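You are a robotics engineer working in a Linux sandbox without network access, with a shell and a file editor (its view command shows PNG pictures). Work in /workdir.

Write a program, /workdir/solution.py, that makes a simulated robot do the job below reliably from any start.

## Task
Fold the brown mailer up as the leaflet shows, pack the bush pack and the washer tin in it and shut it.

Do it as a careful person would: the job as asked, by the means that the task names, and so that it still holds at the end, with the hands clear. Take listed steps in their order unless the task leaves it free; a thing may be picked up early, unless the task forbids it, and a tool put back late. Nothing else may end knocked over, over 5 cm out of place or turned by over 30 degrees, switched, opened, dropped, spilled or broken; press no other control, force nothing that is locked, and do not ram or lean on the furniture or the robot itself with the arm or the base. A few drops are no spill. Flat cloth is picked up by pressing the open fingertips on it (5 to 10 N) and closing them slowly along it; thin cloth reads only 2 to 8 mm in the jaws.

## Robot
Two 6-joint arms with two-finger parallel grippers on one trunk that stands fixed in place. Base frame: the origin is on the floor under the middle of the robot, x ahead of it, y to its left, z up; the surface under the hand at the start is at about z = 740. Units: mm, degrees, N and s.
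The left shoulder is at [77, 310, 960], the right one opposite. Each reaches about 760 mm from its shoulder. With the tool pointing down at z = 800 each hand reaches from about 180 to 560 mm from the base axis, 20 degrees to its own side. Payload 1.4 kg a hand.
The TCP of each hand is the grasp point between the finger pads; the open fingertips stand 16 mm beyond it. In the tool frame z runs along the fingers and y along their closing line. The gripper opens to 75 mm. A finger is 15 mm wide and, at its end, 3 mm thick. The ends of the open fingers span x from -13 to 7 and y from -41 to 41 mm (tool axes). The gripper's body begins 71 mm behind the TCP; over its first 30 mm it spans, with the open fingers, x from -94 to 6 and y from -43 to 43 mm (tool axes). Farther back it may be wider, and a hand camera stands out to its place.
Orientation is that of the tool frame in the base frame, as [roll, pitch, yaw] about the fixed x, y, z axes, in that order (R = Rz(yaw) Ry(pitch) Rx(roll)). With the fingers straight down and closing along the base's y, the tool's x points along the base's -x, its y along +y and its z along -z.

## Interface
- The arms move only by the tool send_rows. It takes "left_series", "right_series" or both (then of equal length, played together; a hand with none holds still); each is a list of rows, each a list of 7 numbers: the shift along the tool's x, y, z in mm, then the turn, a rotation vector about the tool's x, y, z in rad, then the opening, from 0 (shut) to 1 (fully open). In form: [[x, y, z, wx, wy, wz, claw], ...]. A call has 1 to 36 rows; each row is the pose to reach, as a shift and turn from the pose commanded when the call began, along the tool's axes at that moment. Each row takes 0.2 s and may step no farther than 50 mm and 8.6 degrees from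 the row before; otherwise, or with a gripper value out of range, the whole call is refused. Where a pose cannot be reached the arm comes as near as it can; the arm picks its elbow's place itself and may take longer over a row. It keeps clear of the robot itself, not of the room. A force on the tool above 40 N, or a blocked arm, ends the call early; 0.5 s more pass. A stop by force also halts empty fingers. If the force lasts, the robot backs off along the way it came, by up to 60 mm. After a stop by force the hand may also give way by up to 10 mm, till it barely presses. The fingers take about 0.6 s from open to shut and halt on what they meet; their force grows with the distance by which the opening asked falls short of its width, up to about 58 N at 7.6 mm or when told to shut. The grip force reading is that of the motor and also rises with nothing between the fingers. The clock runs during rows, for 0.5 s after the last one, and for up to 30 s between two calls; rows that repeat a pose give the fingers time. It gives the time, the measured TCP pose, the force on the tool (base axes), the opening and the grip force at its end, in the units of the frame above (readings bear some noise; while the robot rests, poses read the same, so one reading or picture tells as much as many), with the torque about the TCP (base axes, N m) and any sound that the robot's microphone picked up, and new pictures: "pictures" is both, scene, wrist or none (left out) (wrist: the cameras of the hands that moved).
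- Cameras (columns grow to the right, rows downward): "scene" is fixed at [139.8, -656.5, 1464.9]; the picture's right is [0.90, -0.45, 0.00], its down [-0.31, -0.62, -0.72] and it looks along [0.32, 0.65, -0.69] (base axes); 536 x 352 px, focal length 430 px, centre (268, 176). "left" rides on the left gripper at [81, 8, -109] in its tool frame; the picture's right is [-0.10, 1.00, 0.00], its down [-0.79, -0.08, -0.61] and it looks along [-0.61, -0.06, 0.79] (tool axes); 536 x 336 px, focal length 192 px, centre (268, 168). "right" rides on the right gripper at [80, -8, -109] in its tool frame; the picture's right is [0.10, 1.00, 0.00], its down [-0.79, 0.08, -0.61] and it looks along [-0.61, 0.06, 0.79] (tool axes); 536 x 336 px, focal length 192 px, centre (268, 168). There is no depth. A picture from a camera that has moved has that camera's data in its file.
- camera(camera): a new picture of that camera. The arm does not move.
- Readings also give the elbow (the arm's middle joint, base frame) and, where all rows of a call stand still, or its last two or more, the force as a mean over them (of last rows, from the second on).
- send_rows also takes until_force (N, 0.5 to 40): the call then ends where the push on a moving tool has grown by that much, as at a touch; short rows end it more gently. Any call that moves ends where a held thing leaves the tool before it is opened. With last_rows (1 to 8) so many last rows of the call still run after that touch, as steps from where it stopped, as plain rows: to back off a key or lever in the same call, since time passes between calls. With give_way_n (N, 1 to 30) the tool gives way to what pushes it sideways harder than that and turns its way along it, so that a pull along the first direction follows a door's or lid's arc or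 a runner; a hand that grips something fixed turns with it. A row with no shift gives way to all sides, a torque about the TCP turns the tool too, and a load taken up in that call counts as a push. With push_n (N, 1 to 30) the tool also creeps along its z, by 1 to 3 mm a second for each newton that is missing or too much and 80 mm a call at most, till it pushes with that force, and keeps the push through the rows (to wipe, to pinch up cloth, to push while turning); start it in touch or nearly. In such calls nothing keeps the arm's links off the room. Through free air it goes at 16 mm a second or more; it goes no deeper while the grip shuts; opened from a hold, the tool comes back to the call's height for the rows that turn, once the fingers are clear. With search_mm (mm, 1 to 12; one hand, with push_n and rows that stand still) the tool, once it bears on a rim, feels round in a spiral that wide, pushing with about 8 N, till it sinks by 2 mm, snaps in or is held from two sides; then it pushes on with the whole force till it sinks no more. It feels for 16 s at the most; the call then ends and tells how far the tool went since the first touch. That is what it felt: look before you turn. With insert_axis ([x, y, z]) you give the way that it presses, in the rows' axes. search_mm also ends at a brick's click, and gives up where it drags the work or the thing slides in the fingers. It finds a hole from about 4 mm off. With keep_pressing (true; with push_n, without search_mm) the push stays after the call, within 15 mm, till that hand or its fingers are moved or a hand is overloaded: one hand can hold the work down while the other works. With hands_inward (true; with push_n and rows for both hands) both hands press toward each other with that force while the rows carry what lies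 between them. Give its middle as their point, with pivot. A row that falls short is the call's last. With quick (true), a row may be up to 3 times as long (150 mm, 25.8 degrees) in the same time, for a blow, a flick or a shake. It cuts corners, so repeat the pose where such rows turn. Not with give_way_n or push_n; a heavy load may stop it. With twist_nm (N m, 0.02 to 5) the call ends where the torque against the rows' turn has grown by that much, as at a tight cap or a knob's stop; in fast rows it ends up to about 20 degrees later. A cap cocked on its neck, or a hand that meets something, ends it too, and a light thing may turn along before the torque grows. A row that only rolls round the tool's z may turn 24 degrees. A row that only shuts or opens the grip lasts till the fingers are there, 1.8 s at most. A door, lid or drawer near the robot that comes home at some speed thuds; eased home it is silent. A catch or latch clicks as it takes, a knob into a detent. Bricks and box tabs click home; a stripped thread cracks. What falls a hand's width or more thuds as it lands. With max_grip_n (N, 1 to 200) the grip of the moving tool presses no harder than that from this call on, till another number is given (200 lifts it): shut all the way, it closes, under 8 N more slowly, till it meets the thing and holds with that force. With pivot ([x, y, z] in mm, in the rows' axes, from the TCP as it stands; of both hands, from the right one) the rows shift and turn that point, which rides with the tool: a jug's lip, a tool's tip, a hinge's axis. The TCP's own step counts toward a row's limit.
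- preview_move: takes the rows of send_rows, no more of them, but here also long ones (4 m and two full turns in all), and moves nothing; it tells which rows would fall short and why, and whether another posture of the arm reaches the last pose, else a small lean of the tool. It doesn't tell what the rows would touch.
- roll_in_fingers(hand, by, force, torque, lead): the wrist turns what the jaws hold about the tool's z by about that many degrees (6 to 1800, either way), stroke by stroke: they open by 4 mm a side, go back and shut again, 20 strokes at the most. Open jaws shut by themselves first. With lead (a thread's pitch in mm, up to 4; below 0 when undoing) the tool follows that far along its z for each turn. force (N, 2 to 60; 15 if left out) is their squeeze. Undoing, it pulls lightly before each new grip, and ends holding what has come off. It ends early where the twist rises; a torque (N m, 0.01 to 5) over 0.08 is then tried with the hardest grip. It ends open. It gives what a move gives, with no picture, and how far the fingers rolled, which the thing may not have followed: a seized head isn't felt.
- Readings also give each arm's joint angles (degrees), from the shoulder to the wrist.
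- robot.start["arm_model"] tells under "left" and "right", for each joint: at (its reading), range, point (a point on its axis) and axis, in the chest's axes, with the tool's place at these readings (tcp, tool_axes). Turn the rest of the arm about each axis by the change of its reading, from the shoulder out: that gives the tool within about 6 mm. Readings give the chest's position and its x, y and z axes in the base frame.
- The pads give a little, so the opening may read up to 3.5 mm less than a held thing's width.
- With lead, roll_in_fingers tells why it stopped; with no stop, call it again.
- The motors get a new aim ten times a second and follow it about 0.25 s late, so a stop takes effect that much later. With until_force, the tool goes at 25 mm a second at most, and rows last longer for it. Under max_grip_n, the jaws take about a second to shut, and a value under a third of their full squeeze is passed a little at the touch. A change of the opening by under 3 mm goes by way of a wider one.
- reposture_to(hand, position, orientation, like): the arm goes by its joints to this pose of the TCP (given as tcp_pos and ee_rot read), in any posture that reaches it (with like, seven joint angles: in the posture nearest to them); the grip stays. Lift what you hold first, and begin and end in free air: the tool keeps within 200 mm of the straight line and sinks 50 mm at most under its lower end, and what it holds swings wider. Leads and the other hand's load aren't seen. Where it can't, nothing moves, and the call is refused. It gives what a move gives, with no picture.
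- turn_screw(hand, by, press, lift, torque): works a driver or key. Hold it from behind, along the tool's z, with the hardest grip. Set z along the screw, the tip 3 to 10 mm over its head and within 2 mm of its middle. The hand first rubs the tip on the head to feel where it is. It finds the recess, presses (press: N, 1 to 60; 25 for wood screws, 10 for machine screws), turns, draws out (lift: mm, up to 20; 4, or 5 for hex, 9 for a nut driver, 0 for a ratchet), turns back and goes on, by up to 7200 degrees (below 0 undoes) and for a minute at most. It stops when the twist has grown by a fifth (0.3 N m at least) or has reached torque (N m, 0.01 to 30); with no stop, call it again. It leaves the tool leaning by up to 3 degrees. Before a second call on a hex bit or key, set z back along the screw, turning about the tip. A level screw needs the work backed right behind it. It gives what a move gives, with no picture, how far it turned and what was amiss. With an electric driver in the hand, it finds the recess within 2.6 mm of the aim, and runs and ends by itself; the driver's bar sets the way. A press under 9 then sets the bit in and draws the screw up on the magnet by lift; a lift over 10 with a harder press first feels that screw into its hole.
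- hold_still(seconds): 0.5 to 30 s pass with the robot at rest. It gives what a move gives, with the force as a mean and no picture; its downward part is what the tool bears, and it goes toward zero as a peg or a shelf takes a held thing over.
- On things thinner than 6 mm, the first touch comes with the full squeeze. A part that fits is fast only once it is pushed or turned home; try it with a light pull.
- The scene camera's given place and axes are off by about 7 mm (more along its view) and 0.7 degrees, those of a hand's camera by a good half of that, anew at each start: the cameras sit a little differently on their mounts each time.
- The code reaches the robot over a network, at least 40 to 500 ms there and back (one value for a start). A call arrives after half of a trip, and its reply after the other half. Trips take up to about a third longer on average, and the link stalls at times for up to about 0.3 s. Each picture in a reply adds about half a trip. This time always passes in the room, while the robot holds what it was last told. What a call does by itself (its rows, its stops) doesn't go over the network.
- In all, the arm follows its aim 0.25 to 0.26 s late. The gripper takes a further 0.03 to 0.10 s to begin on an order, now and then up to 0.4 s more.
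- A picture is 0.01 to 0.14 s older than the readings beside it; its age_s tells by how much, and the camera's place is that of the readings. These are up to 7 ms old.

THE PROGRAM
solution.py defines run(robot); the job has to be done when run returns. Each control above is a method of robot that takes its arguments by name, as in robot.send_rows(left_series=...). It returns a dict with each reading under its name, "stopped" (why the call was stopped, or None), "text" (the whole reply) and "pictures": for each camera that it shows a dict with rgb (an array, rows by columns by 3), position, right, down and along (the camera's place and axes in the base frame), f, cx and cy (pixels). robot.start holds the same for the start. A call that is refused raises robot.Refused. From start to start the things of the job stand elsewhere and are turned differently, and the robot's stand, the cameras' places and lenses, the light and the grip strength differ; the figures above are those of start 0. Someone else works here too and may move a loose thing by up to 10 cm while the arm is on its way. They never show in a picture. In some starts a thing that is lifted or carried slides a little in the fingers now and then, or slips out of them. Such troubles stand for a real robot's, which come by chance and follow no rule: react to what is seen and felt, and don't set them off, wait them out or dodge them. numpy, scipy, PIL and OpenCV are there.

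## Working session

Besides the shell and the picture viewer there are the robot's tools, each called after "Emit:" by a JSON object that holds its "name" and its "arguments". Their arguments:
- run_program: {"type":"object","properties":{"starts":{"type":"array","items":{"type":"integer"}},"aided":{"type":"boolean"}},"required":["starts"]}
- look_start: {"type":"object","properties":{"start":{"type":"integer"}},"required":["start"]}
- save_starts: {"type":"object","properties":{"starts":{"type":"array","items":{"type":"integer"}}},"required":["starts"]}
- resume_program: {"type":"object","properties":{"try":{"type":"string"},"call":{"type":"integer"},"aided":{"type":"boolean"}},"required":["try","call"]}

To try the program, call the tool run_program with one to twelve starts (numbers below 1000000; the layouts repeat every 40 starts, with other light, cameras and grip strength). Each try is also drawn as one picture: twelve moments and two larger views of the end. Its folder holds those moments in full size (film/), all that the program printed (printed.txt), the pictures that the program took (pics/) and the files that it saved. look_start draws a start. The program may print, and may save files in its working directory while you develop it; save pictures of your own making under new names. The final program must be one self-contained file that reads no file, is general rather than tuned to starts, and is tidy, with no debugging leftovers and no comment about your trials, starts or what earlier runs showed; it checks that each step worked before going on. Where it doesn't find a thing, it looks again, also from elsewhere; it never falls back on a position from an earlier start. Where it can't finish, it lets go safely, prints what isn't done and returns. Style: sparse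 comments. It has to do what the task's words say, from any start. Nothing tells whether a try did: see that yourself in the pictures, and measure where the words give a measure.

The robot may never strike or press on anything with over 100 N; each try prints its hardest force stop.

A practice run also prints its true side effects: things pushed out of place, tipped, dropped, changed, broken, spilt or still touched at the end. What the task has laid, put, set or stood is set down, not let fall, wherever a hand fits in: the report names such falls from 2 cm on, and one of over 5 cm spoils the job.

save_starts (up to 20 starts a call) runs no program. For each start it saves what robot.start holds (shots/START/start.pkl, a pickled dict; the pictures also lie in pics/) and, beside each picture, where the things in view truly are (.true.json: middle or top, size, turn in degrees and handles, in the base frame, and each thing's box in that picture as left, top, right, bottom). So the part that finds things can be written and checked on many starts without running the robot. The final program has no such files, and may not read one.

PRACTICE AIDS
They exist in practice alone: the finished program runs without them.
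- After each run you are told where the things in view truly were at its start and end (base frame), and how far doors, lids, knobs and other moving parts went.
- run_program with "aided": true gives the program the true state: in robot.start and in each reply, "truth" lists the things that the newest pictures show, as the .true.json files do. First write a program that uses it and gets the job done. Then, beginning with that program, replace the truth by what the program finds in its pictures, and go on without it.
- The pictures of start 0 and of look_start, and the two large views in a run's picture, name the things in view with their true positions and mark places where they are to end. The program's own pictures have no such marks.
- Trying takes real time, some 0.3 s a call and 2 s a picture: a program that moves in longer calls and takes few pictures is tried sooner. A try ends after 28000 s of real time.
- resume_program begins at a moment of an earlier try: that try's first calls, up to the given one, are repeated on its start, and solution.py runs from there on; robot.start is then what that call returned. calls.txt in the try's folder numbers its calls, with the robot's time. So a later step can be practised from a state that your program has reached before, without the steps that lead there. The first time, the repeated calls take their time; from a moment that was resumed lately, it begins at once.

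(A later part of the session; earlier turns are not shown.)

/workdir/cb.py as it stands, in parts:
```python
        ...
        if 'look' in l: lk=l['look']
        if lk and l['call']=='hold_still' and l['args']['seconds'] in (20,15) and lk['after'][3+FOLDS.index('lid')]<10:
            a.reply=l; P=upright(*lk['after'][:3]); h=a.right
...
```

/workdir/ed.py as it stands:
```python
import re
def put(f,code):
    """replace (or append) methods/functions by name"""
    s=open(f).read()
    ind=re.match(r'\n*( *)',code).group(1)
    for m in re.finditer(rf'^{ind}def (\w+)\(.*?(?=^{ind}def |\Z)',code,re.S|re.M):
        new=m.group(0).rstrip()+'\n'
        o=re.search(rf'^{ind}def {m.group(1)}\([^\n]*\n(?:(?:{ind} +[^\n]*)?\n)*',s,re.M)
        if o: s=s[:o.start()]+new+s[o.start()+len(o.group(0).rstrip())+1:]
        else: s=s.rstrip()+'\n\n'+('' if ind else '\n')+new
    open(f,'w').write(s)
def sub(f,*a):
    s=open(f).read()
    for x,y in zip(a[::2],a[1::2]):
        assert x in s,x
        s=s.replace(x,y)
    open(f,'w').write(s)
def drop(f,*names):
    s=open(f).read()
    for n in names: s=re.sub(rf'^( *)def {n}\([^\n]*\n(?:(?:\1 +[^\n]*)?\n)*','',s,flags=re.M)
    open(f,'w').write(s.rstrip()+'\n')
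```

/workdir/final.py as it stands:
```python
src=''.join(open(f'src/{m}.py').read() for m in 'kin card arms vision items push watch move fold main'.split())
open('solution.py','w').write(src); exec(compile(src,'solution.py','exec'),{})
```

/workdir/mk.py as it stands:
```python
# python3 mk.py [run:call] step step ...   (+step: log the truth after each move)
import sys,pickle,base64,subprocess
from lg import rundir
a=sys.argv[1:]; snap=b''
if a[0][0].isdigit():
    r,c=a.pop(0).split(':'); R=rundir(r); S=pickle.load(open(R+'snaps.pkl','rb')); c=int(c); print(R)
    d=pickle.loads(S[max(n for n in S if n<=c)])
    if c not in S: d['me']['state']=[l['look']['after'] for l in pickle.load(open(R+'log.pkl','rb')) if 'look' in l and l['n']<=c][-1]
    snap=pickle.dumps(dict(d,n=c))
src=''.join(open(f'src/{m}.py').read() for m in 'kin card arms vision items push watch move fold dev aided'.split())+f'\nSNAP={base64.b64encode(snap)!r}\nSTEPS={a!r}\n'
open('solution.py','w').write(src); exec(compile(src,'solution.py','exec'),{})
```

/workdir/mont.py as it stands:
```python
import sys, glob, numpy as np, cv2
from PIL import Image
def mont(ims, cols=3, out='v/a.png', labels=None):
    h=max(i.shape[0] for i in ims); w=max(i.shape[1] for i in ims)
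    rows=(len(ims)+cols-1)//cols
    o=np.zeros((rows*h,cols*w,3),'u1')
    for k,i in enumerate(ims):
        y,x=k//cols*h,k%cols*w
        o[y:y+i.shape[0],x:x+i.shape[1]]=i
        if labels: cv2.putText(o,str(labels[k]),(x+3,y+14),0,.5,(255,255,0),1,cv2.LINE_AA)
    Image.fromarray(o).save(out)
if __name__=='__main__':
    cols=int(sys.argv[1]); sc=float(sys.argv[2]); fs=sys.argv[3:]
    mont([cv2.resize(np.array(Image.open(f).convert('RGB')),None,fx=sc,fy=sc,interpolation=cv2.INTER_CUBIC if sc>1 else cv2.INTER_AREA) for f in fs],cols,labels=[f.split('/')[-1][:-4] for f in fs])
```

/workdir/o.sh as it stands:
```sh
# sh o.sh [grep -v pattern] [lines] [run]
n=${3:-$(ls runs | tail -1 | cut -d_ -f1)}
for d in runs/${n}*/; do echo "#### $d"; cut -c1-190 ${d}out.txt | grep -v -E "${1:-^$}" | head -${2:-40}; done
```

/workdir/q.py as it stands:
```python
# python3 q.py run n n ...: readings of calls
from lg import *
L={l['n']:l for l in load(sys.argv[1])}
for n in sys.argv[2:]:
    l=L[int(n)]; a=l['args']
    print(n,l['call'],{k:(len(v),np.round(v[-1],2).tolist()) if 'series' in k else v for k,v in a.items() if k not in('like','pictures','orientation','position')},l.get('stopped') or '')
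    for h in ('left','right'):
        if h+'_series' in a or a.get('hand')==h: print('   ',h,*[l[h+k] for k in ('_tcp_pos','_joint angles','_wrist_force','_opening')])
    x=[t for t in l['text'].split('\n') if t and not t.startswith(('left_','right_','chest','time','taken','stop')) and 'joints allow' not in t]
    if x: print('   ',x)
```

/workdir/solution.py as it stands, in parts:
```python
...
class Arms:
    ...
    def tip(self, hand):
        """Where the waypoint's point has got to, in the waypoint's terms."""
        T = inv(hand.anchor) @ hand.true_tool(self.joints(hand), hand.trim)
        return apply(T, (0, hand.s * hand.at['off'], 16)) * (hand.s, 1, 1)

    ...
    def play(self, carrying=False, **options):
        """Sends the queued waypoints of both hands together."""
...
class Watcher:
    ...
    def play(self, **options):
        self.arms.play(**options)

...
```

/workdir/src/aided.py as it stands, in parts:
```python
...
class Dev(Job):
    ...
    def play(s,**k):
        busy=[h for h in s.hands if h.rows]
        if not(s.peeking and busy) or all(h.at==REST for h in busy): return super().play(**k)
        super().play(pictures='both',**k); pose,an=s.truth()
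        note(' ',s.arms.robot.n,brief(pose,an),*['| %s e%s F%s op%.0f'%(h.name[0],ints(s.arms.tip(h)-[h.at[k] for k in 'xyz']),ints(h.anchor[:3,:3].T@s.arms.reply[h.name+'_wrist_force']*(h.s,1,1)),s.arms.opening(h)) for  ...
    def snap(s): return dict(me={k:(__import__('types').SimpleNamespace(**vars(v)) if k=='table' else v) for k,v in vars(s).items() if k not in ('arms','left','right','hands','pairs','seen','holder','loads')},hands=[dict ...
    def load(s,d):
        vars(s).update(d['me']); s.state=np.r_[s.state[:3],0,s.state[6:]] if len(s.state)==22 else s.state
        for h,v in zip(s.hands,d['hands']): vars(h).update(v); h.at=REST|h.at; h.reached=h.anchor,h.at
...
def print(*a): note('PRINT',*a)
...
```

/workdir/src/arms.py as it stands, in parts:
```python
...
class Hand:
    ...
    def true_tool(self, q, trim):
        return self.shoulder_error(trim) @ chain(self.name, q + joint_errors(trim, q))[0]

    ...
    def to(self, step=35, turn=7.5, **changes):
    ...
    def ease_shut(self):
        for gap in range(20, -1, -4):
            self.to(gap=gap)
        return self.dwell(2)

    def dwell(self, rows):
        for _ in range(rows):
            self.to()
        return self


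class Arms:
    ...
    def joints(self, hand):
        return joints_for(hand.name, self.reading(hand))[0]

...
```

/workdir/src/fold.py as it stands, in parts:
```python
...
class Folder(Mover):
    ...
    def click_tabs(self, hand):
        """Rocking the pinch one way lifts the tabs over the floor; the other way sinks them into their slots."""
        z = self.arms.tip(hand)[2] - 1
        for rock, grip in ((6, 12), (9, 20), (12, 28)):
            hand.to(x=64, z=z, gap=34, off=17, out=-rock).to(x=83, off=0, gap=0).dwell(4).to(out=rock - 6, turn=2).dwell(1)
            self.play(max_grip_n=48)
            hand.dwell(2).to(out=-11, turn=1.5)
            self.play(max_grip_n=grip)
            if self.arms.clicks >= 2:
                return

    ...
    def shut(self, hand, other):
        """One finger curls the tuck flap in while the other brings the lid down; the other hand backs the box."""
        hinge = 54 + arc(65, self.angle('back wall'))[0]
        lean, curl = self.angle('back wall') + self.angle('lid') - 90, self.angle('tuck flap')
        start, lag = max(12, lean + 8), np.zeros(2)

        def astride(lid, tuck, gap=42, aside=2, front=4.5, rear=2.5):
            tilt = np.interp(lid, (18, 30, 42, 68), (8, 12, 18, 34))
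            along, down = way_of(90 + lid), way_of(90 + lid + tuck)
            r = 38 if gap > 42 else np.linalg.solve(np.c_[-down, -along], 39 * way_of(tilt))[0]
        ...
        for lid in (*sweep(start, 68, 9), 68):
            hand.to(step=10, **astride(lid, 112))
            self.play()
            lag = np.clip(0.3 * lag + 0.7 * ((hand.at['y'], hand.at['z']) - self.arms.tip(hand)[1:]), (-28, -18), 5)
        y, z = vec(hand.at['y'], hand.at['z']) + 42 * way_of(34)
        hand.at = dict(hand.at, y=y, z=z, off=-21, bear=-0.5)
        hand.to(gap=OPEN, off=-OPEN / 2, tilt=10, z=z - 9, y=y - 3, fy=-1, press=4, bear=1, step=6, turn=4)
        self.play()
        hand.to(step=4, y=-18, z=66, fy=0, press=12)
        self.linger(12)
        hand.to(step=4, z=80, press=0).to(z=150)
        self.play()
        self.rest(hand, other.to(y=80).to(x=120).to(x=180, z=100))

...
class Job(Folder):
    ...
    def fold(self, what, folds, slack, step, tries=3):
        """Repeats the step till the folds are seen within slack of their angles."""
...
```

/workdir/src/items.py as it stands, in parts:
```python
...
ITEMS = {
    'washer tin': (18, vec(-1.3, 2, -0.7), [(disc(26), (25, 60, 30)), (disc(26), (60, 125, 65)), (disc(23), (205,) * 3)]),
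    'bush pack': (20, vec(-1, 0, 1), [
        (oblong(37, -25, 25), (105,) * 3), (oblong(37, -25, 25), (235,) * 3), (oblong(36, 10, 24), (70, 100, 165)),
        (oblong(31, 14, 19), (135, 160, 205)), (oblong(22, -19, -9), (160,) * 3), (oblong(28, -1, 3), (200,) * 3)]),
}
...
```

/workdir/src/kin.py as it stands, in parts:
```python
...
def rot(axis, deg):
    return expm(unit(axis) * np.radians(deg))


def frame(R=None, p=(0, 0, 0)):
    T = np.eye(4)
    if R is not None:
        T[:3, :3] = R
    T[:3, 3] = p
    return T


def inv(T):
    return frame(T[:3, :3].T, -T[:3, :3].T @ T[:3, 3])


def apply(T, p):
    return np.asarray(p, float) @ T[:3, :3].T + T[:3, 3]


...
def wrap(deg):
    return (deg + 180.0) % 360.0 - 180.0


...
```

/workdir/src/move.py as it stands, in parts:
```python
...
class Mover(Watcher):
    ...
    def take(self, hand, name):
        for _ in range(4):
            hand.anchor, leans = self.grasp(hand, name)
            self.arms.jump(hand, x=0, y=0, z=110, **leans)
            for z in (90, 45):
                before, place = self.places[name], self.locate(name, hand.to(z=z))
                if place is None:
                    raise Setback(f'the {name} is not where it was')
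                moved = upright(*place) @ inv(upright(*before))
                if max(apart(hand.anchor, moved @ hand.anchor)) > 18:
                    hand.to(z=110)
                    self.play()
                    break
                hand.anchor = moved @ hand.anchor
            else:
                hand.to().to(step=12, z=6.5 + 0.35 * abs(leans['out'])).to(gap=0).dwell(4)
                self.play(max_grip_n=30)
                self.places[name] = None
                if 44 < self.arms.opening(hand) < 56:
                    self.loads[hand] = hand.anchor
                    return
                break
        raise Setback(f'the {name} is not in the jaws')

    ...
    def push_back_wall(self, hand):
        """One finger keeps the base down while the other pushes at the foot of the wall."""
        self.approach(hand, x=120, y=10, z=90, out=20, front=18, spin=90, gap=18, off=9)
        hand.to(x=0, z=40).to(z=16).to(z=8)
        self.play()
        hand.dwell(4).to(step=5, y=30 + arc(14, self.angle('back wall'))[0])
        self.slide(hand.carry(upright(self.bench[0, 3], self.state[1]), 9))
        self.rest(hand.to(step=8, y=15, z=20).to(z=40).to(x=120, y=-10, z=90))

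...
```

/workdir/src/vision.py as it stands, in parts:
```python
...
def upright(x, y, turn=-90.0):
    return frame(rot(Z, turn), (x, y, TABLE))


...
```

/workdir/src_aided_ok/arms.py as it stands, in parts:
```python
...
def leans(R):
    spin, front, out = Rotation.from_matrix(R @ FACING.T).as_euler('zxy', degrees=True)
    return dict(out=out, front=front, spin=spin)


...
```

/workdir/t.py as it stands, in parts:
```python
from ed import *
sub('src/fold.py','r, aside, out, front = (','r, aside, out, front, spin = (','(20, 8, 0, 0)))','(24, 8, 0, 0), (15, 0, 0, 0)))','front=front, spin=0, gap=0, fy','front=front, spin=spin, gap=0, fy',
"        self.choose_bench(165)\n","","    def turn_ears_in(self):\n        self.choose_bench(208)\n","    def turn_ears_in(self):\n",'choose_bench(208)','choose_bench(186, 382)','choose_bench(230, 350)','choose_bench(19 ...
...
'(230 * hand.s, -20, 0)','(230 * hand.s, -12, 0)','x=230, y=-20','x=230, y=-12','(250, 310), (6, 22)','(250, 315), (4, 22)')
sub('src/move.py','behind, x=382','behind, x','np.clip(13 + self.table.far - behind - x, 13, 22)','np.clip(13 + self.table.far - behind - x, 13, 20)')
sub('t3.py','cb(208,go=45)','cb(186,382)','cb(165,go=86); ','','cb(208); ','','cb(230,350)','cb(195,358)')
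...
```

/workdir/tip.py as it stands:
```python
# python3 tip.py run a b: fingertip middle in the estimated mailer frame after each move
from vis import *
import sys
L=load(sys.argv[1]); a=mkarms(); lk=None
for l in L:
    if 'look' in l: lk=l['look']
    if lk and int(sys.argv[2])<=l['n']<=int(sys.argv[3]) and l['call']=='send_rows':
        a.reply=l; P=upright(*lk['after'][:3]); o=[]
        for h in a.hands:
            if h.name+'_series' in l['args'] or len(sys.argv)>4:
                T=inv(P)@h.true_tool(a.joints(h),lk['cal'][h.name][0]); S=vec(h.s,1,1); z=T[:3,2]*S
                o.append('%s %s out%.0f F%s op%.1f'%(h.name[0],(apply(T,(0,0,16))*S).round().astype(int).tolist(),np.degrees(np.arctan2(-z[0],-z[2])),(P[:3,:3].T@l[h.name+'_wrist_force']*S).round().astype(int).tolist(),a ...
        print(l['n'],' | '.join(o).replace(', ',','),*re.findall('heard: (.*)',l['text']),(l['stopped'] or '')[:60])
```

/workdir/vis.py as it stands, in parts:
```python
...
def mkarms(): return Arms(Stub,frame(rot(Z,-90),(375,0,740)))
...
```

```bash
cd /workdir; cp -r src src_v3; f() { awk "/== $2/,/== $3/" runs/068_start$1/out.txt | sed -E 's/ (rfe|lfe|rbe|lbe)=[-0-9]+//g' | cut -c1-120; }; f 167 pack prep; f 170 pack prep; python3 tip.py 68s165 205 218 | cut -c1-100; python3 tip.py 68s162 378 382 1 | cut -c1-110;  python3 tip.py 68s164 358 362 1 | cut -c1-110
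```

```text
== pack() @ 348 t 690
-- pack the washer tin
351 look 0.90 (388.4 3.0 0.0 y-89.0 t0)  | err [1,3,0]
355 washer tin [674,-246,0] [665,-247,749,-48,0]
358 washer tin [672,-246,0] [665,-247,749,-48,0]
PRINT While trying to pack the washer tin: the washer tin is not in the jaws
365 look 0.92 (388.3 2.9 0.1 y-89.0 t0) F90 | err [-2,2,0]
373 look 0.92 (388.4 3.0 0.0 y-89.0 t0)  | err [0,4,0]
373 washer tin [692,-224,0] [689,-226,749,-41,0]
377 washer tin [696,-224,0] [689,-226,749,-41,0]
380 washer tin [698,-224,0] [689,-226,749,-41,0]
  ! 382 stopped in row 8 (right hand): the held thing left the tool; the commanded pose is now the measured one
PRINT While trying to pack the washer tin: stopped in row 8 (right hand): the held thing left the tool; the commanded po
388 look 0.90 (388.3 2.9 0.1 y-89.0 t0)  | err [-2,2,0]
396 look 0.86 (388.4 3.0 0.0 y-89.0 t0)  | err [0,3,0]
396 washer tin [632,-242,0] [628,-244,749,-39,0]
400 washer tin [634,-242,0] [628,-244,749,-39,0]
403 washer tin [634,-240,0] [628,-244,749,-39,0]
407 look 0.88 (388.3 2.9 0.1 y-89.0 t0)  | err [0,3,0]
415 look 0.93 (386.2 -1.0 0.0 y-87.2 t0)  | err [-2,2,0]
-- pack the bush pack
423 look 0.90 (386.3 -1.0 0.0 y-87.1 t0)  | err [0,4,0]
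427 bush pack [500,236,234] [497,235,750,-127,0]
432 bush pack [498,232,234] [497,235,750,-127,0]
435 bush pack [498,230,236] [497,235,750,-127,0]
439 look 0.85 (386.1 -1.0 0.0 y-87.2 t0)  | err [-1,4,0]
447 look 0.90 (383.3 4.6 0.0 y-89.7 t0)  | err [0,4,1]
== prepare_lid() @ 453 t 856
== pack() @ 388 t 665
-- pack the washer tin
391 look 0.92 (389.2 11.0 -0.0 y-85.6 t0)  | err [12,-6,-2] lO=90 lI=100
395 washer tin [500,-462,0] [517,-446,749,-19,0]
398 washer tin [500,-462,0] [517,-446,749,-19,0]
  ! 400 stopped in row 9 (right hand): the held thing left the tool; the commanded pose is now the measured one
PRINT While trying to pack the washer tin: stopped in row 9 (right hand): the held thing left the tool; the commanded po
406 look 0.88 (389.1 11.2 0.0 y-85.6 t0)  | err [8,-7,-1] lO=90 lI=100
414 look 0.88 (389.2 11.0 -0.0 y-85.6 t0)  | err [11,-5,-2] lO=90 lI=100
414 washer tin [464,-398,0] [478,-381,749,-15,0]
418 washer tin [462,-396,0] [478,-381,749,-15,0]
421 washer tin [464,-394,0] [478,-381,749,-15,0]
425 look 0.93 (389.1 11.2 -0.0 y-85.6 t0)  | err [12,-7,-1] lO=90 lI=100
433 look 0.91 (387.6 5.8 0.0 y-83.9 t0)  | err [9,-7,-1] lO=90 lI=100
-- pack the bush pack
441 look 0.92 (388.0 5.9 -0.0 y-84.1 t0)  | err [11,-6,-1] lO=90 lI=100
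445 bush pack [502,288,180] [502,304,750,-179,0]
448 bush pack [502,288,180] [502,304,750,-179,0]
  ! 450 stopped in row 7 (left hand): the held thing left the tool; the commanded pose is now the measured one
PRINT While trying to pack the bush pack: stopped in row 7 (left hand): the held thing left the tool; the commanded pose
456 look 0.94 (387.6 6.1 0.0 y-84.0 t0) lfe90 lbe90 lO90 lI100 | err [12,-6,-1]
464 look 0.95 (388.0 5.9 -0.0 y-84.1 t0)  | err [10,-7,-1]
464 bush pack [476,278,180] [477,292,750,-179,0]
468 bush pack [476,278,180] [477,292,750,-179,0]
471 bush pack [476,276,180] [477,292,750,-179,0]
475 look 0.96 (387.6 6.1 0.0 y-84.0 t0)  | err [10,-7,-2]
  ! 476 stopped in row 8 (left hand): the held thing left the tool; the commanded pose is now the measured one
PRINT While trying to pack the bush pack: stopped in row 8 (left hand): the held thing left the tool; the commanded pose
483 look 0.95 (387.6 6.1 0.0 y-84.0 t0)  | err [12,-7,-1]
491 look 0.95 (388.0 5.9 -0.0 y-84.1 t0)  | err [10,-7,-1]
491 bush pack [352,164,188] [355,174,750,-172,0]
495 bush pack [350,162,188] [355,174,750,-172,0]
498 bush pack [350,162,188] [355,174,750,-172,0]
502 look 0.95 (387.6 6.1 -0.0 y-83.9 t0)  | err [9,-7,-1]
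510 look 0.93 (384.9 8.9 -0.0 y-86.1 t0)  | err [12,-6,-1]
== prepare_lid() @ 516 t 836
209 r [75,-85,49] out5 F[2,-2,0] op74.8 
213 r [75,-86,1] out5 F[-1,1,16] op74.5 
214 r [77,-89,-2] out5 F[-1,0,29] op74.5 
215 r [75,-85,2] out5 F[-3,3,9] op71.7 stopped in row 1 (right hand): the force on the tool passed 
216 r [75,-88,4] out4 F[-3,2,8] op39.8 stopped in row 2 (right hand): the force on the tool passed 
217 r [302,-39,217] out15 F[1,1,1] op74.8 
378 l [249,-14,90] out50 F[1,1,2] op0.0 | r [37,-54,51] out58 F[1,0,7] op2.6 
379 l [192,-14,31] out58 F[0,0,3] op0.0 | r [37,-53,51] out58 F[1,-1,6] op2.6 
380 l [76,-10,32] out-0 F[2,-2,5] op27.1 | r [30,-53,43] out49 F[1,-1,0] op2.6 
381 l [84,-9,35] out-6 F[4,-1,3] op9.7 | r [31,-53,43] out49 F[4,-1,1] op2.6 stopped in row 4 (right hand): th
382 l [79,-31,121] out-6 F[0,1,-3] op21.6 | r [30,-52,43] out49 F[1,0,0] op2.6 
358 l [39,-53,50] out57 F[1,1,3] op2.5 | r [252,-11,90] out49 F[0,0,2] op0.0 
359 l [39,-53,50] out58 F[1,-1,4] op2.5 | r [193,-11,31] out57 F[0,1,1] op0.0 
360 l [31,-53,43] out48 F[2,-1,1] op2.5 | r [74,-8,33] out0 F[-1,0,4] op27.2 
361 l [32,-52,42] out48 F[3,0,2] op2.5 | r [80,-7,36] out-5 F[4,-2,4] op9.5 stopped in row 4 (left hand): the 
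362 l [32,-52,42] out48 F[1,1,1] op2.5 | r [79,-33,120] out-6 F[2,0,-2] op21.6 
```

```bash
cd /workdir; cat > sq.py <<'E'
# python3 sq.py run: state at the lid's press
from vis import *
import sys,os
for d in sorted(os.listdir('runs')):
    if not any(d.startswith('%03d_'%int(r)) for r in sys.argv[1:]): continue
    run=d.replace('_start','s'); L=load(run); a=mkarms(); lk=None; o=[]
    for i,l in enumerate(L):
        if 'look' in l: lk=l['look']
        if lk and l['call']=='hold_still' and l['args']['seconds']==12:
            a.reply=l; P=upright(*lk['after'][:3]); o.append('B%.0f/%.0f'%(lk['known'].get('back wall',0),lk['after'][5]))
            for h in a.hands:
                T=inv(P)@h.true_tool(a.joints(h),lk['cal'][h.name][0]); o.append('%s%s F%s'%(h.name[0],apply(T,(0,0,16)).round().astype(int).tolist(),(P[:3,:3].T@l[h.name+'_wrist_force']).round().astype(int).tolist()))
            nx=[m['look'] for m in L[i:] if 'look' in m][0]; o.append('moved %s %.0f'%((inv(P)@upright(*nx['after'][:3]))[:2,3].round(),nx['after'][2]-lk['after'][2]))
    k=lk['known']; sys.stdout.write('%s %s -> B%.0f L%.0f T%.0f\n'%(run,' '.join(o).replace(', ',','),k.get('back wall',0),k.get('lid',0),k.get('tuck flap',0)))
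E
python3 sq.py 68
```

```text
068s160 B83/83 l[-27,66,24] F[0,0,0] r[8,-63,56] F[3,-4,21] moved [ 4. -8.] -2 -> B83 L1 T48
068s162 B83/84 l[-26,66,25] F[0,1,-1] r[8,-62,56] F[2,-4,20] moved [ 1. -4.] -2 -> B83 L92 T88
068s163 B83/84 l[-26,66,24] F[0,1,-1] r[8,-60,57] F[2,-4,21] moved [ 0. -7.] -2 -> B83 L1 T48
068s164 B83/86 l[-26,63,24] F[-1,1,0] r[8,-59,56] F[3,-4,20] moved [-1. -6.] -2 -> B83 L94 T48
068s165 B84/85 l[-26,64,23] F[0,2,-2] r[9,-57,56] F[2,-4,19] moved [ 3. -6.] -3 -> B84 L0 T48
068s167 B83/85 l[-27,66,23] F[1,1,0] r[10,-60,56] F[3,-4,20] moved [ 0. -5.] -0 -> B87 L95 T48
068s168 B83/84 l[-27,66,25] F[1,1,0] r[8,-61,56] F[2,-4,21] moved [ 0. -3.] -1 -> B83 L1 T48
068s170 B83/84 l[-27,65,22] F[0,0,-1] r[7,-56,56] F[2,-4,20] moved [ 2. -7.] -3 -> B83 L1 T48
068s171 B83/84 l[-29,65,23] F[0,1,-1] r[9,-56,54] F[3,-3,19] moved [ 4. -8.] -4 -> B84 L99 T80
068s172 B83/84 l[-26,65,25] F[0,1,-1] r[8,-61,56] F[4,-5,21] moved [ 3. -4.] -3 -> B83 L0 T48
068s173 B84/86 l[-26,63,23] F[-1,1,-1] r[10,-58,55] F[2,-3,19] moved [-0. -5.] -2 -> B84 L1 T47
068s176 B83/83 l[-25,66,25] F[0,1,-1] r[9,-62,56] F[2,-3,20] moved [ 0. -1.] -0 -> B83 L0 T49
```

```bash
cd /workdir; grep -h 'PRINT.*\(left the tool\|jaws\|where it was\|in sight\|has moved\)' runs/0[4-9]*/out.txt /dev/null | cut -c1-110 | sort | uniq -c; grep -l 'PRINT.*\(left the tool\|jaws\|where it was\|in sight\|has moved\)' runs/0[4-9]*/out.txt | tr '\n' ' '; cat src/items.py; python3 - <<'E'
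from ed import *
sub('src/fold.py',"hand.to(step=4, y=-18, z=66, fy=0, press=12)\n","hand.to(step=4, y=-18, z=66, fy=0, press=12).to(step=2, y=-30)\n",
".to(x=83, off=0, gap=0).dwell(4).to(out=rock - 6",".to(x=83, off=0, gap=24).ease_shut().to(out=rock - 6")
E
python3 mk.py 68s171:495 '+shut_lid()'
```

```text
     11 PRINT While trying to move the bush pack out of the way: the bush pack is not in the jaws
     14 PRINT While trying to move the bush pack out of the way: the bush pack is not where it was
      2 PRINT While trying to pack the bush pack: stopped in row 7 (left hand): the held thing left the tool; the comm
      2 PRINT While trying to pack the bush pack: stopped in row 8 (left hand): the held thing left the tool; the comm
      4 PRINT While trying to pack the bush pack: the bush pack is not where it was
      1 PRINT While trying to pack the washer tin: stopped in row 7 (right hand): the held thing left the tool; the co
      1 PRINT While trying to pack the washer tin: stopped in row 8 (right hand): the held thing left the tool; the co
      1 PRINT While trying to pack the washer tin: stopped in row 9 (right hand): the held thing left the tool; the co
      5 PRINT While trying to pack the washer tin: the washer tin is not in sight
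      2 PRINT While trying to pack the washer tin: the washer tin is not in the jaws
runs/043_start1/out.txt runs/043_start28/out.txt runs/044_start1/out.txt runs/056_start28/out.txt runs/059_start41/out.txt runs/062_start104/out.txt runs/062_start46/out.txt runs/062_start87/out.txt runs/066_start121/out.txt runs/068_start165/out.txt runs/068_start167/out.txt runs/068_start170/out.txt 

def oblong(x, y0, y1):
    return vec((-x, y0), (x, y0), (x, y1), (-x, y1))


def disc(r):
    return r * vec(*[way_of(deg) for deg in range(0, 360, 15)])


# Name: (height, the colour that gives it away, its side and then the patches on its top as outline and colour).
ITEMS = {
    'washer tin': (18, vec(-1.3, 2, -0.7), [(disc(26), (25, 60, 30)), (disc(26), (60, 125, 65)), (disc(23), (205,) * 3)]),
    'bush pack': (20, vec(-1, 0, 1), [
        (oblong(37, -25, 25), (105,) * 3), (oblong(37, -25, 25), (235,) * 3), (oblong(36, 10, 24), (70, 100, 165)),
        (oblong(31, 14, 19), (135, 160, 205)), (oblong(22, -19, -9), (160,) * 3), (oblong(28, -1, 3), (200,) * 3)]),
}


def features(light):
    light = np.where(np.isnan(light), np.nanmedian(light, (0, 1)), light)
    return cv2.GaussianBlur((light - 0.6 * light.mean(2, keepdims=True)).astype(np.float32), (0, 0), 0.8)


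def match_item(view, name, near):
    """Compares the view around a place with drawings of the item; gives the score, x, y and turn."""
    height, _, patches = ITEMS[name]
    points = grid(*(c + np.arange(-80, 81, 2) for c in near), height)
    light = view.unrolled(view.light, points)
    light[view.unrolled(view.brown(), points) > 0] = np.nanpercentile(light[..., 1], 60)
    seen, ray = features(light), inv(view.eye())[:3, 3] - (*near, TABLE)

    def match(turn):
        drawing = np.full((101, 101, 3), (132, 137, 146), np.uint8)
        for k, (outline, colour) in enumerate(patches):
            corners = outline @ rot(Z, turn)[:2, :2].T
            corners = np.vstack([corners, corners + (k == 0) * height * ray[:2] / ray[2]])
            hull = cv2.convexHull((16 * corners[:, ::-1] + 800).astype(np.int32))
            cv2.fillConvexPoly(drawing, hull, colour, shift=4)
        score = cv2.matchTemplate(seen, features(np.log(cv2.pyrDown(drawing) + 8.0)), cv2.TM_CCOEFF_NORMED)
        return score.max(), *points[25:-25, 25:-25].reshape(-1, 3)[score.argmax(), :2], turn

    if name == 'washer tin':
        return match(0)
    turn = max(map(match, range(0, 360, 15)))[3]
    return max(map(match, turn + np.arange(-7.5, 8, 1.5)))


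def find_item(views, name, expected=None):
    points, matches = grid(np.arange(100, 820, 4), np.arange(-680, 680, 4), 15), [(0, 0, 0, 0)]
    for view in views:
        colour = view.unrolled(view.light, points) @ ITEMS[name][1]
        ray = inv(view.eye())[:3, 3] - points
        colour[ray[..., 2] < (ray ** 2).sum(2) / 1500] = np.nan
        if np.isnan(colour).all():
            continue
        colour = cv2.GaussianBlur(np.nan_to_num(colour - np.nanmedian(colour)), (0, 0), 3)
        peaks = (colour == ndimage.maximum_filter(colour, 15)) & (colour > 0.04)
        matches += [match_item(view, name, near[:2]) for near in points[peaks][np.argsort(-colour[peaks])[:6]]]
    scores, places = np.hsplit(vec(*matches), [1])
    if expected is not None:
        scores[np.linalg.norm((places - expected)[:, :2], axis=1) < 20] += 0.17
    return places[scores.argmax()] if scores.max() > 0.67 else None


def footprint(pose):
    return np.vstack([apply(pose, RIM * scale) for scale in (1, 0.8)])[:, :2]
runs/068_start171/
```

Emit:
{"name": "resume_program", "arguments": {"try": "068_start171", "call": 495, "aided": true}}

```text
start 171: the program ran to its end; ended at 958 s after 44 calls; force stops 0; side effects: none; picture: runs/069_start171/film.png
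truly, at the start (base frame, mm): brown mailer middle [429.0, 74.0, 741.0], turned -138.0 degrees; bush pack middle [359.0, 296.0, 750.0], turned -64.0 degrees; brown mailer inside top [431.0, 71.0, 743.0], turned -138.0 degrees; washer tin middle [521.0, -303.0, 749.0], turned -68.0 degrees; brown mailer front wall middle [371.0, 139.0, 741.0], turned to 0.0 degrees (shut 90.0, open 0.0); brown mailer right front ear middle [291.0, 65.0, 741.0], turned to -0.0 degrees (shut 90.0, open 0.0); brown mailer left front ear middle [453.0, 210.0, 741.0], turned to -0.0 degrees (shut 90.0, open 0.0); brown mailer right outer wall middle [338.0, -6.0, 741.0], turned to -0.0 degrees (shut 90.0, open 0.0); brown mailer right wall top middle [312.0, -30.0, 741.0], turned to 0.0 degrees (shut 90.0, open 0.0); brown mailer right inner wall middle [285.0, -54.0, 741.0], turned to 0.0 degrees (shut 90.0, open 0.0); brown mailer left outer wall middle [519.0, 155.0, 741.0], turned to -0.0 degrees (shut 90.0, open 0.0); brown mailer left wall top middle [546.0, 179.0, 741.0], turned to 0.0 degrees (shut 90.0, open 0.0); brown mailer back wall middle [486.0, 10.0, 741.0], turned to -0.0 degrees (shut 90.0, open 0.0); brown mailer right back ear middle [404.0, -62.0, 741.0], turned to 0.0 degrees (shut 90.0, open 0.0); brown mailer left inner wall middle [572.0, 202.0, 741.0], turned to 0.0 degrees (shut 90.0, open 0.0); brown mailer left back ear middle [566.0, 83.0, 741.0], turned to 0.0 degrees (shut 90.0, open 0.0)
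truly, at the end (base frame, mm): brown mailer left wall top middle [351.0, 87.0, 807.0], turned to 82.4 degrees (shut 90.0, open 0.0); brown mailer right wall top middle [347.0, -83.0, 807.0], turned to 79.7 degrees (shut 90.0, open 0.0); brown mailer left outer wall middle [351.0, 90.0, 774.0], turned to 89.6 degrees (shut 90.0, open 0.0); brown mailer right outer wall middle [347.0, -87.0, 774.0], turned to 89.7 degrees (shut 90.0, open 0.0); brown mailer left inner wall middle [351.0, 83.0, 775.0], turned to 96.9 degrees (shut 90.0, open 0.0); brown mailer right inner wall middle [348.0, -79.0, 776.0], turned to 99.6 degrees (shut 90.0, open 0.0); sealing sleeve middle [423.0, 510.0, 749.0], turned -90.0 degrees; test nipple middle [492.0, 530.0, 766.0], turned -90.0 degrees; brown mailer lid middle [350.0, 2.0, 804.0], turned to 92.2 degrees (shut 90.0, open 0.0); sealing sleeve middle [419.0, 570.0, 749.0], turned -90.0 degrees; brown mailer front wall middle [295.0, 3.0, 774.0], turned to 89.1 degrees (shut 90.0, open 0.0); brown mailer tuck flap middle [298.0, 3.0, 773.0], turned to 87.3 degrees (shut 90.0, open 0.0); test nipple middle [540.0, 530.0, 766.0], turned -90.0 degrees; nipple holder middle [540.0, 530.0, 750.0], turned -90.0 degrees; blanking slide middle [491.0, 615.0, 799.0], turned -90.0 degrees; test nipple middle [588.0, 530.0, 766.0], turned -90.0 degrees
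truly, parts that move: brown mailer front wall turns from 90 (shut) to 0 (open) degrees: 0 at the start, 0 to 138.1 on the way, 89.1 at the end; brown mailer right front ear turns from 90 (shut) to 0 (open) degrees: -0 at the start, -4.6 to 151.9 on the way, 89.5 at the end; brown mailer left front ear turns from 90 (shut) to 0 (open) degrees: -0 at the start, -4.6 to 156.9 on the way, 89.5 at the end; brown mailer right outer wall turns from 90 (shut) to 0 (open) degrees: -0 at the start, -0 to 90.4 on the way, 89.7 at the end; brown mailer right wall top turns from 90 (shut) to 0 (open) degrees: 0 at the start, 0 to 98.6 on the way, 79.7 at the end; brown mailer right inner wall turns from 90 (shut) to 0 (open) degrees: 0 at the start, 0 to 115.1 on the way, 99.6 at the end; brown mailer left outer wall turns from 90 (shut) to 0 (open) degrees: -0 at the start, -0.4 to 90.4 on the way, 89.6 at the end; brown mailer left wall top turns from 90 (shut) to 0 (open) degrees: 0 at the start, -0.6 to 98.7 on the way, 82.4 at the end
```

```bash
cd /workdir; sh o.sh | tail -12 | cut -c1-150
```

```text
  517 (354.3 5.0 0.0 y-89.1 t0) Lid40 Tk114 | r e[2,7,0] F[-4,1,3] op42
  518 (354.3 5.0 -0.0 y-89.1 t0) Lid49 | r e[2,6,1] F[-2,1,3] op42
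  519 (354.2 4.9 0.0 y-89.1 t0) Lid56 | r e[2,6,3] F[0,-1,5] op42
  520 (356.1 5.7 -0.0 y-89.2 t0) Lid65 Tk111 | r e[1,6,4] F[1,-2,5] op42
  521 (356.5 5.7 0.1 y-88.9 t0)  | r e[1,7,4] F[-1,-2,4] op42
  522 (351.6 4.3 -0.0 y-90.9 t0) Lid79 Tk99 | r e[2,0,-3] F[0,2,2] op75
  523 Lid92 Tk87 | r e[9,3,-4] F[1,2,12] op75
  525  | r e[1,0,-1] F[0,0,-3] op75
531 look 0.93  | err [355,1,-92] F=97 Lid=85
-- press the lid home
535 look 0.82  | err [354,2,-91] F=94 B=86
== end @ 539 t 958
```

```bash
cd /workdir; grep -n "y=-30)\|gap=24" src/fold.py; f() { awk "/== $2/,/== $3/" runs/$1/out.txt | sed -E 's/ (rfe|lfe|rbe|lbe)=[-0-9]+//g' | cut -c1-110 | grep -v look; }; f 068_start165 pack prep; f 066_start121 pack prep; python3 tip.py 68s170 472 477 | cut -c1-100; python3 tip.py 68s170 399 400 | cut -c1-100;  python3 tip.py 68s170 449 450 | cut -c1-100; python3 tip.py 68s167 356 361 | cut -c1-100; python3 q.py 68s167 356 359
```

```text
166:            hand.to(x=64, z=z, gap=34, off=17, out=-rock).to(x=83, off=0, gap=24).ease_shut().to(out=rock - 6, turn=2).dwell(1)
293:        hand.to(step=4, y=-18, z=66, fy=0, press=12).to(step=2, y=-30)
== pack() @ 386 t 698
-- pack the washer tin
393 washer tin [336,-366,0] [344,-364,749,86,0]
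396 washer tin [336,-368,0] [344,-364,749,86,0]
  ! 398 stopped in row 7 (right hand): the held thing left the tool; the commanded pose is now the measured on
PRINT While trying to pack the washer tin: stopped in row 7 (right hand): the held thing left the tool; the co
412 washer tin [342,-342,0] [351,-340,749,88,0]
416 washer tin [342,-342,0] [351,-340,749,88,0]
419 washer tin [344,-340,0] [351,-340,749,88,0]
-- pack the bush pack
443 bush pack [502,292,9] [507,293,750,9,0]
446 bush pack [502,292,9] [507,293,750,9,0]
== prepare_lid() @ 464 t 808
== pack() @ 457 t 943
-- pack the washer tin
464 washer tin [270,-392,0] [271,-398,749,-153,0]
467 washer tin [270,-390,0] [271,-398,749,-153,0]
-- pack the bush pack
491 bush pack [496,294,0] [506,290,750,1,0]
494 bush pack [496,294,0] [506,290,750,1,0]
  ! 496 stopped in row 7 (left hand): the held thing left the tool; the commanded pose is now the measured one
PRINT While trying to pack the bush pack: stopped in row 7 (left hand): the held thing left the tool; the comm
510 bush pack [410,264,4] [419,260,750,3,0]
514 bush pack [410,264,3] [419,260,750,3,0]
517 bush pack [410,264,3] [419,260,750,3,0]
== prepare_lid() @ 535 t 1072
472 l [272,118,8] out3 F[-1,2,3] op50.0 
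473 l [230,-15,36] out0 F[-2,4,-5] op50.0 
476 l [80,-11,88] out0 F[0,-1,0] op19.6 stopped in row 8 (left hand): the held thing left the tool; 
477 l [56,-31,177] out1 F[0,0,-2] op31.8 
399 r [466,94,7] out-1 F[0,-1,2] op50.7 
400 r [313,26,38] out-0 F[0,0,1] op20.7 stopped in row 9 (right hand): the held thing left the tool;
449 l [283,143,7] out2 F[0,0,1] op50.0 
450 l [238,10,38] out0 F[1,-4,1] op20.0 stopped in row 7 (left hand): the held thing left the tool; 
356 r [251,279,48] out-3 F[-2,-2,2] op75.0 
359 r [251,285,21] out-3 F[1,-3,3] op0.0 
360 r [250,254,96] out-3 F[-1,3,-2] op12.0 
356 send_rows {'right_series': (2, [15.28, -5.61, 42.83, -0.0, -0.0, 0.0, 1.0])} 
    right [662.9, -245.9, 801.5] [4.3, 68.2, 0.0, 42.1, 39.8, 95.6, 35.0] [-2.3, 1.5, 2.4] 75.0
359 send_rows {'right_series': (9, [17.01, -8.0, 27.88, -0.0, -0.0, 0.0, 0.0]), 'max_grip_n': 30} 
    right [668.0, -245.2, 774.0] [4.4, 69.0, 0.0, 47.9, 31.0, 95.9, 35.3] [-3.4, -0.7, 2.8] 0.0
```

```bash
cd /workdir; cat > inb.py <<'E'
# python3 inb.py run: the items in the box's frame after packing
from vis import *
import sys,os
for d in sorted(os.listdir('runs')):
    if not any(d.startswith('%03d_'%int(r)) for r in sys.argv[1:]): continue
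    run=d.replace('_start','s'); L=load(run); o={}
    for l in L:
        T={t['name']:t for t in l.get('truth') or []}
        if 'brown mailer' in T:
            m=T['brown mailer']; P=frame(rot(Z,m['yaw']),m['centre'])
            for n in ITEMS:
                if n in T: o[n]='%s %s y%.0f t%.0f @%d'%(n[-4:],apply(inv(P),T[n]['centre']).round().astype(int).tolist(),wrap(T[n]['yaw']-m['yaw']),T[n]['tilt'],l['n'])
    sys.stdout.write('%s %s\n'%(run,' | '.join(o[n] for n in ITEMS if n in o)))
E
python3 inb.py 68; python3 - <<'E'
from lg import *
for r in ('68s160','68s170','68s176'):
    L=load(r); ns=[l['n'] for a,l,b in zip(L,L[1:],L[2:]) if l['call']=='camera' and a['call']!='camera' and b['call']!='camera']; print(r,ns[-5:])
E
```

```text
068s160  tin [34, 2, 11] y-55 t0 @507 | pack [-33, 3, 12] y-91 t0 @507
068s162  tin [38, 2, 11] y-76 t0 @545 | pack [-29, 6, 12] y-92 t0 @554
068s163  tin [39, 4, 11] y74 t0 @519 | pack [-30, 2, 12] y-91 t0 @519
068s164  tin [39, 3, 11] y-45 t0 @562 | pack [-30, 2, 12] y-91 t0 @562
068s165  tin [39, -1, 11] y148 t0 @554 | pack [-31, 1, 12] y90 t0 @554
068s167  tin [38, 0, 11] y50 t0 @545 | pack [-26, 11, 12] y-87 t0 @545
068s168  tin [37, 3, 11] y175 t0 @532 | pack [-30, 7, 12] y-91 t0 @532
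068s170  tin [42, 3, 11] y74 t0 @606 | pack [-31, 5, 12] y-79 t0 @606
068s171  tin [37, 0, 11] y22 t0 @531 | pack [-30, 3, 12] y89 t0 @540
068s172  tin [39, 4, 11] y-155 t0 @517 | pack [-29, 2, 12] y-90 t0 @517
068s173  tin [39, 0, 11] y-180 t0 @508 | pack [-31, 2, 12] y-92 t0 @508
068s176  tin [39, 6, 11] y-19 t0 @605 | pack [-28, 3, 12] y89 t0 @605
68s160 [396, 405, 408, 412, 423]
68s170 [486, 495, 498, 502, 513]
68s176 [485, 494, 497, 501, 512]
```

```bash
cd /workdir; python3 - <<'E'
from ed import *
sub('src/move.py',"""                hand.to().to(step=12, z=6.5 + 0.35 * abs(leans['out'])).to(gap=0).dwell(4)
""","""                hand.to().to(step=12, z=6.5 + 0.35 * abs(leans['out']))
                self.play()
                hand.to(z=hand.at['z'] - max(0, self.arms.tip(hand)[2] - hand.at['z'] - 2)).to(gap=0).dwell(4)
""")
E
python3 final.py; wc solution.py; head -30 solution.py; python3 -m pyflakes solution.py 2>&1 | head
```

```text
 1549  8357 70325 solution.py
import re
from contextlib import suppress
from itertools import product

import cv2
import numpy as np
from scipy import ndimage
from scipy.spatial import KDTree
from scipy.spatial.transform import Rotation

X, Y, Z = np.eye(3)
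DOWN = np.diag([-1.0, 1.0, -1.0])
HANDS = ('left', 'right')
SIDE = {'left': 1.0, 'right': -1.0}


def vec(*a):
    return np.array(a, float)


def unit(v):
    return np.asarray(v, float) / np.linalg.norm(v)


def expm(w):
    return cv2.Rodrigues(np.asarray(w, float))[0]


def logm(R):
    return Rotation.from_matrix(R).as_rotvec()
python3.13: No module named pyflakes
```

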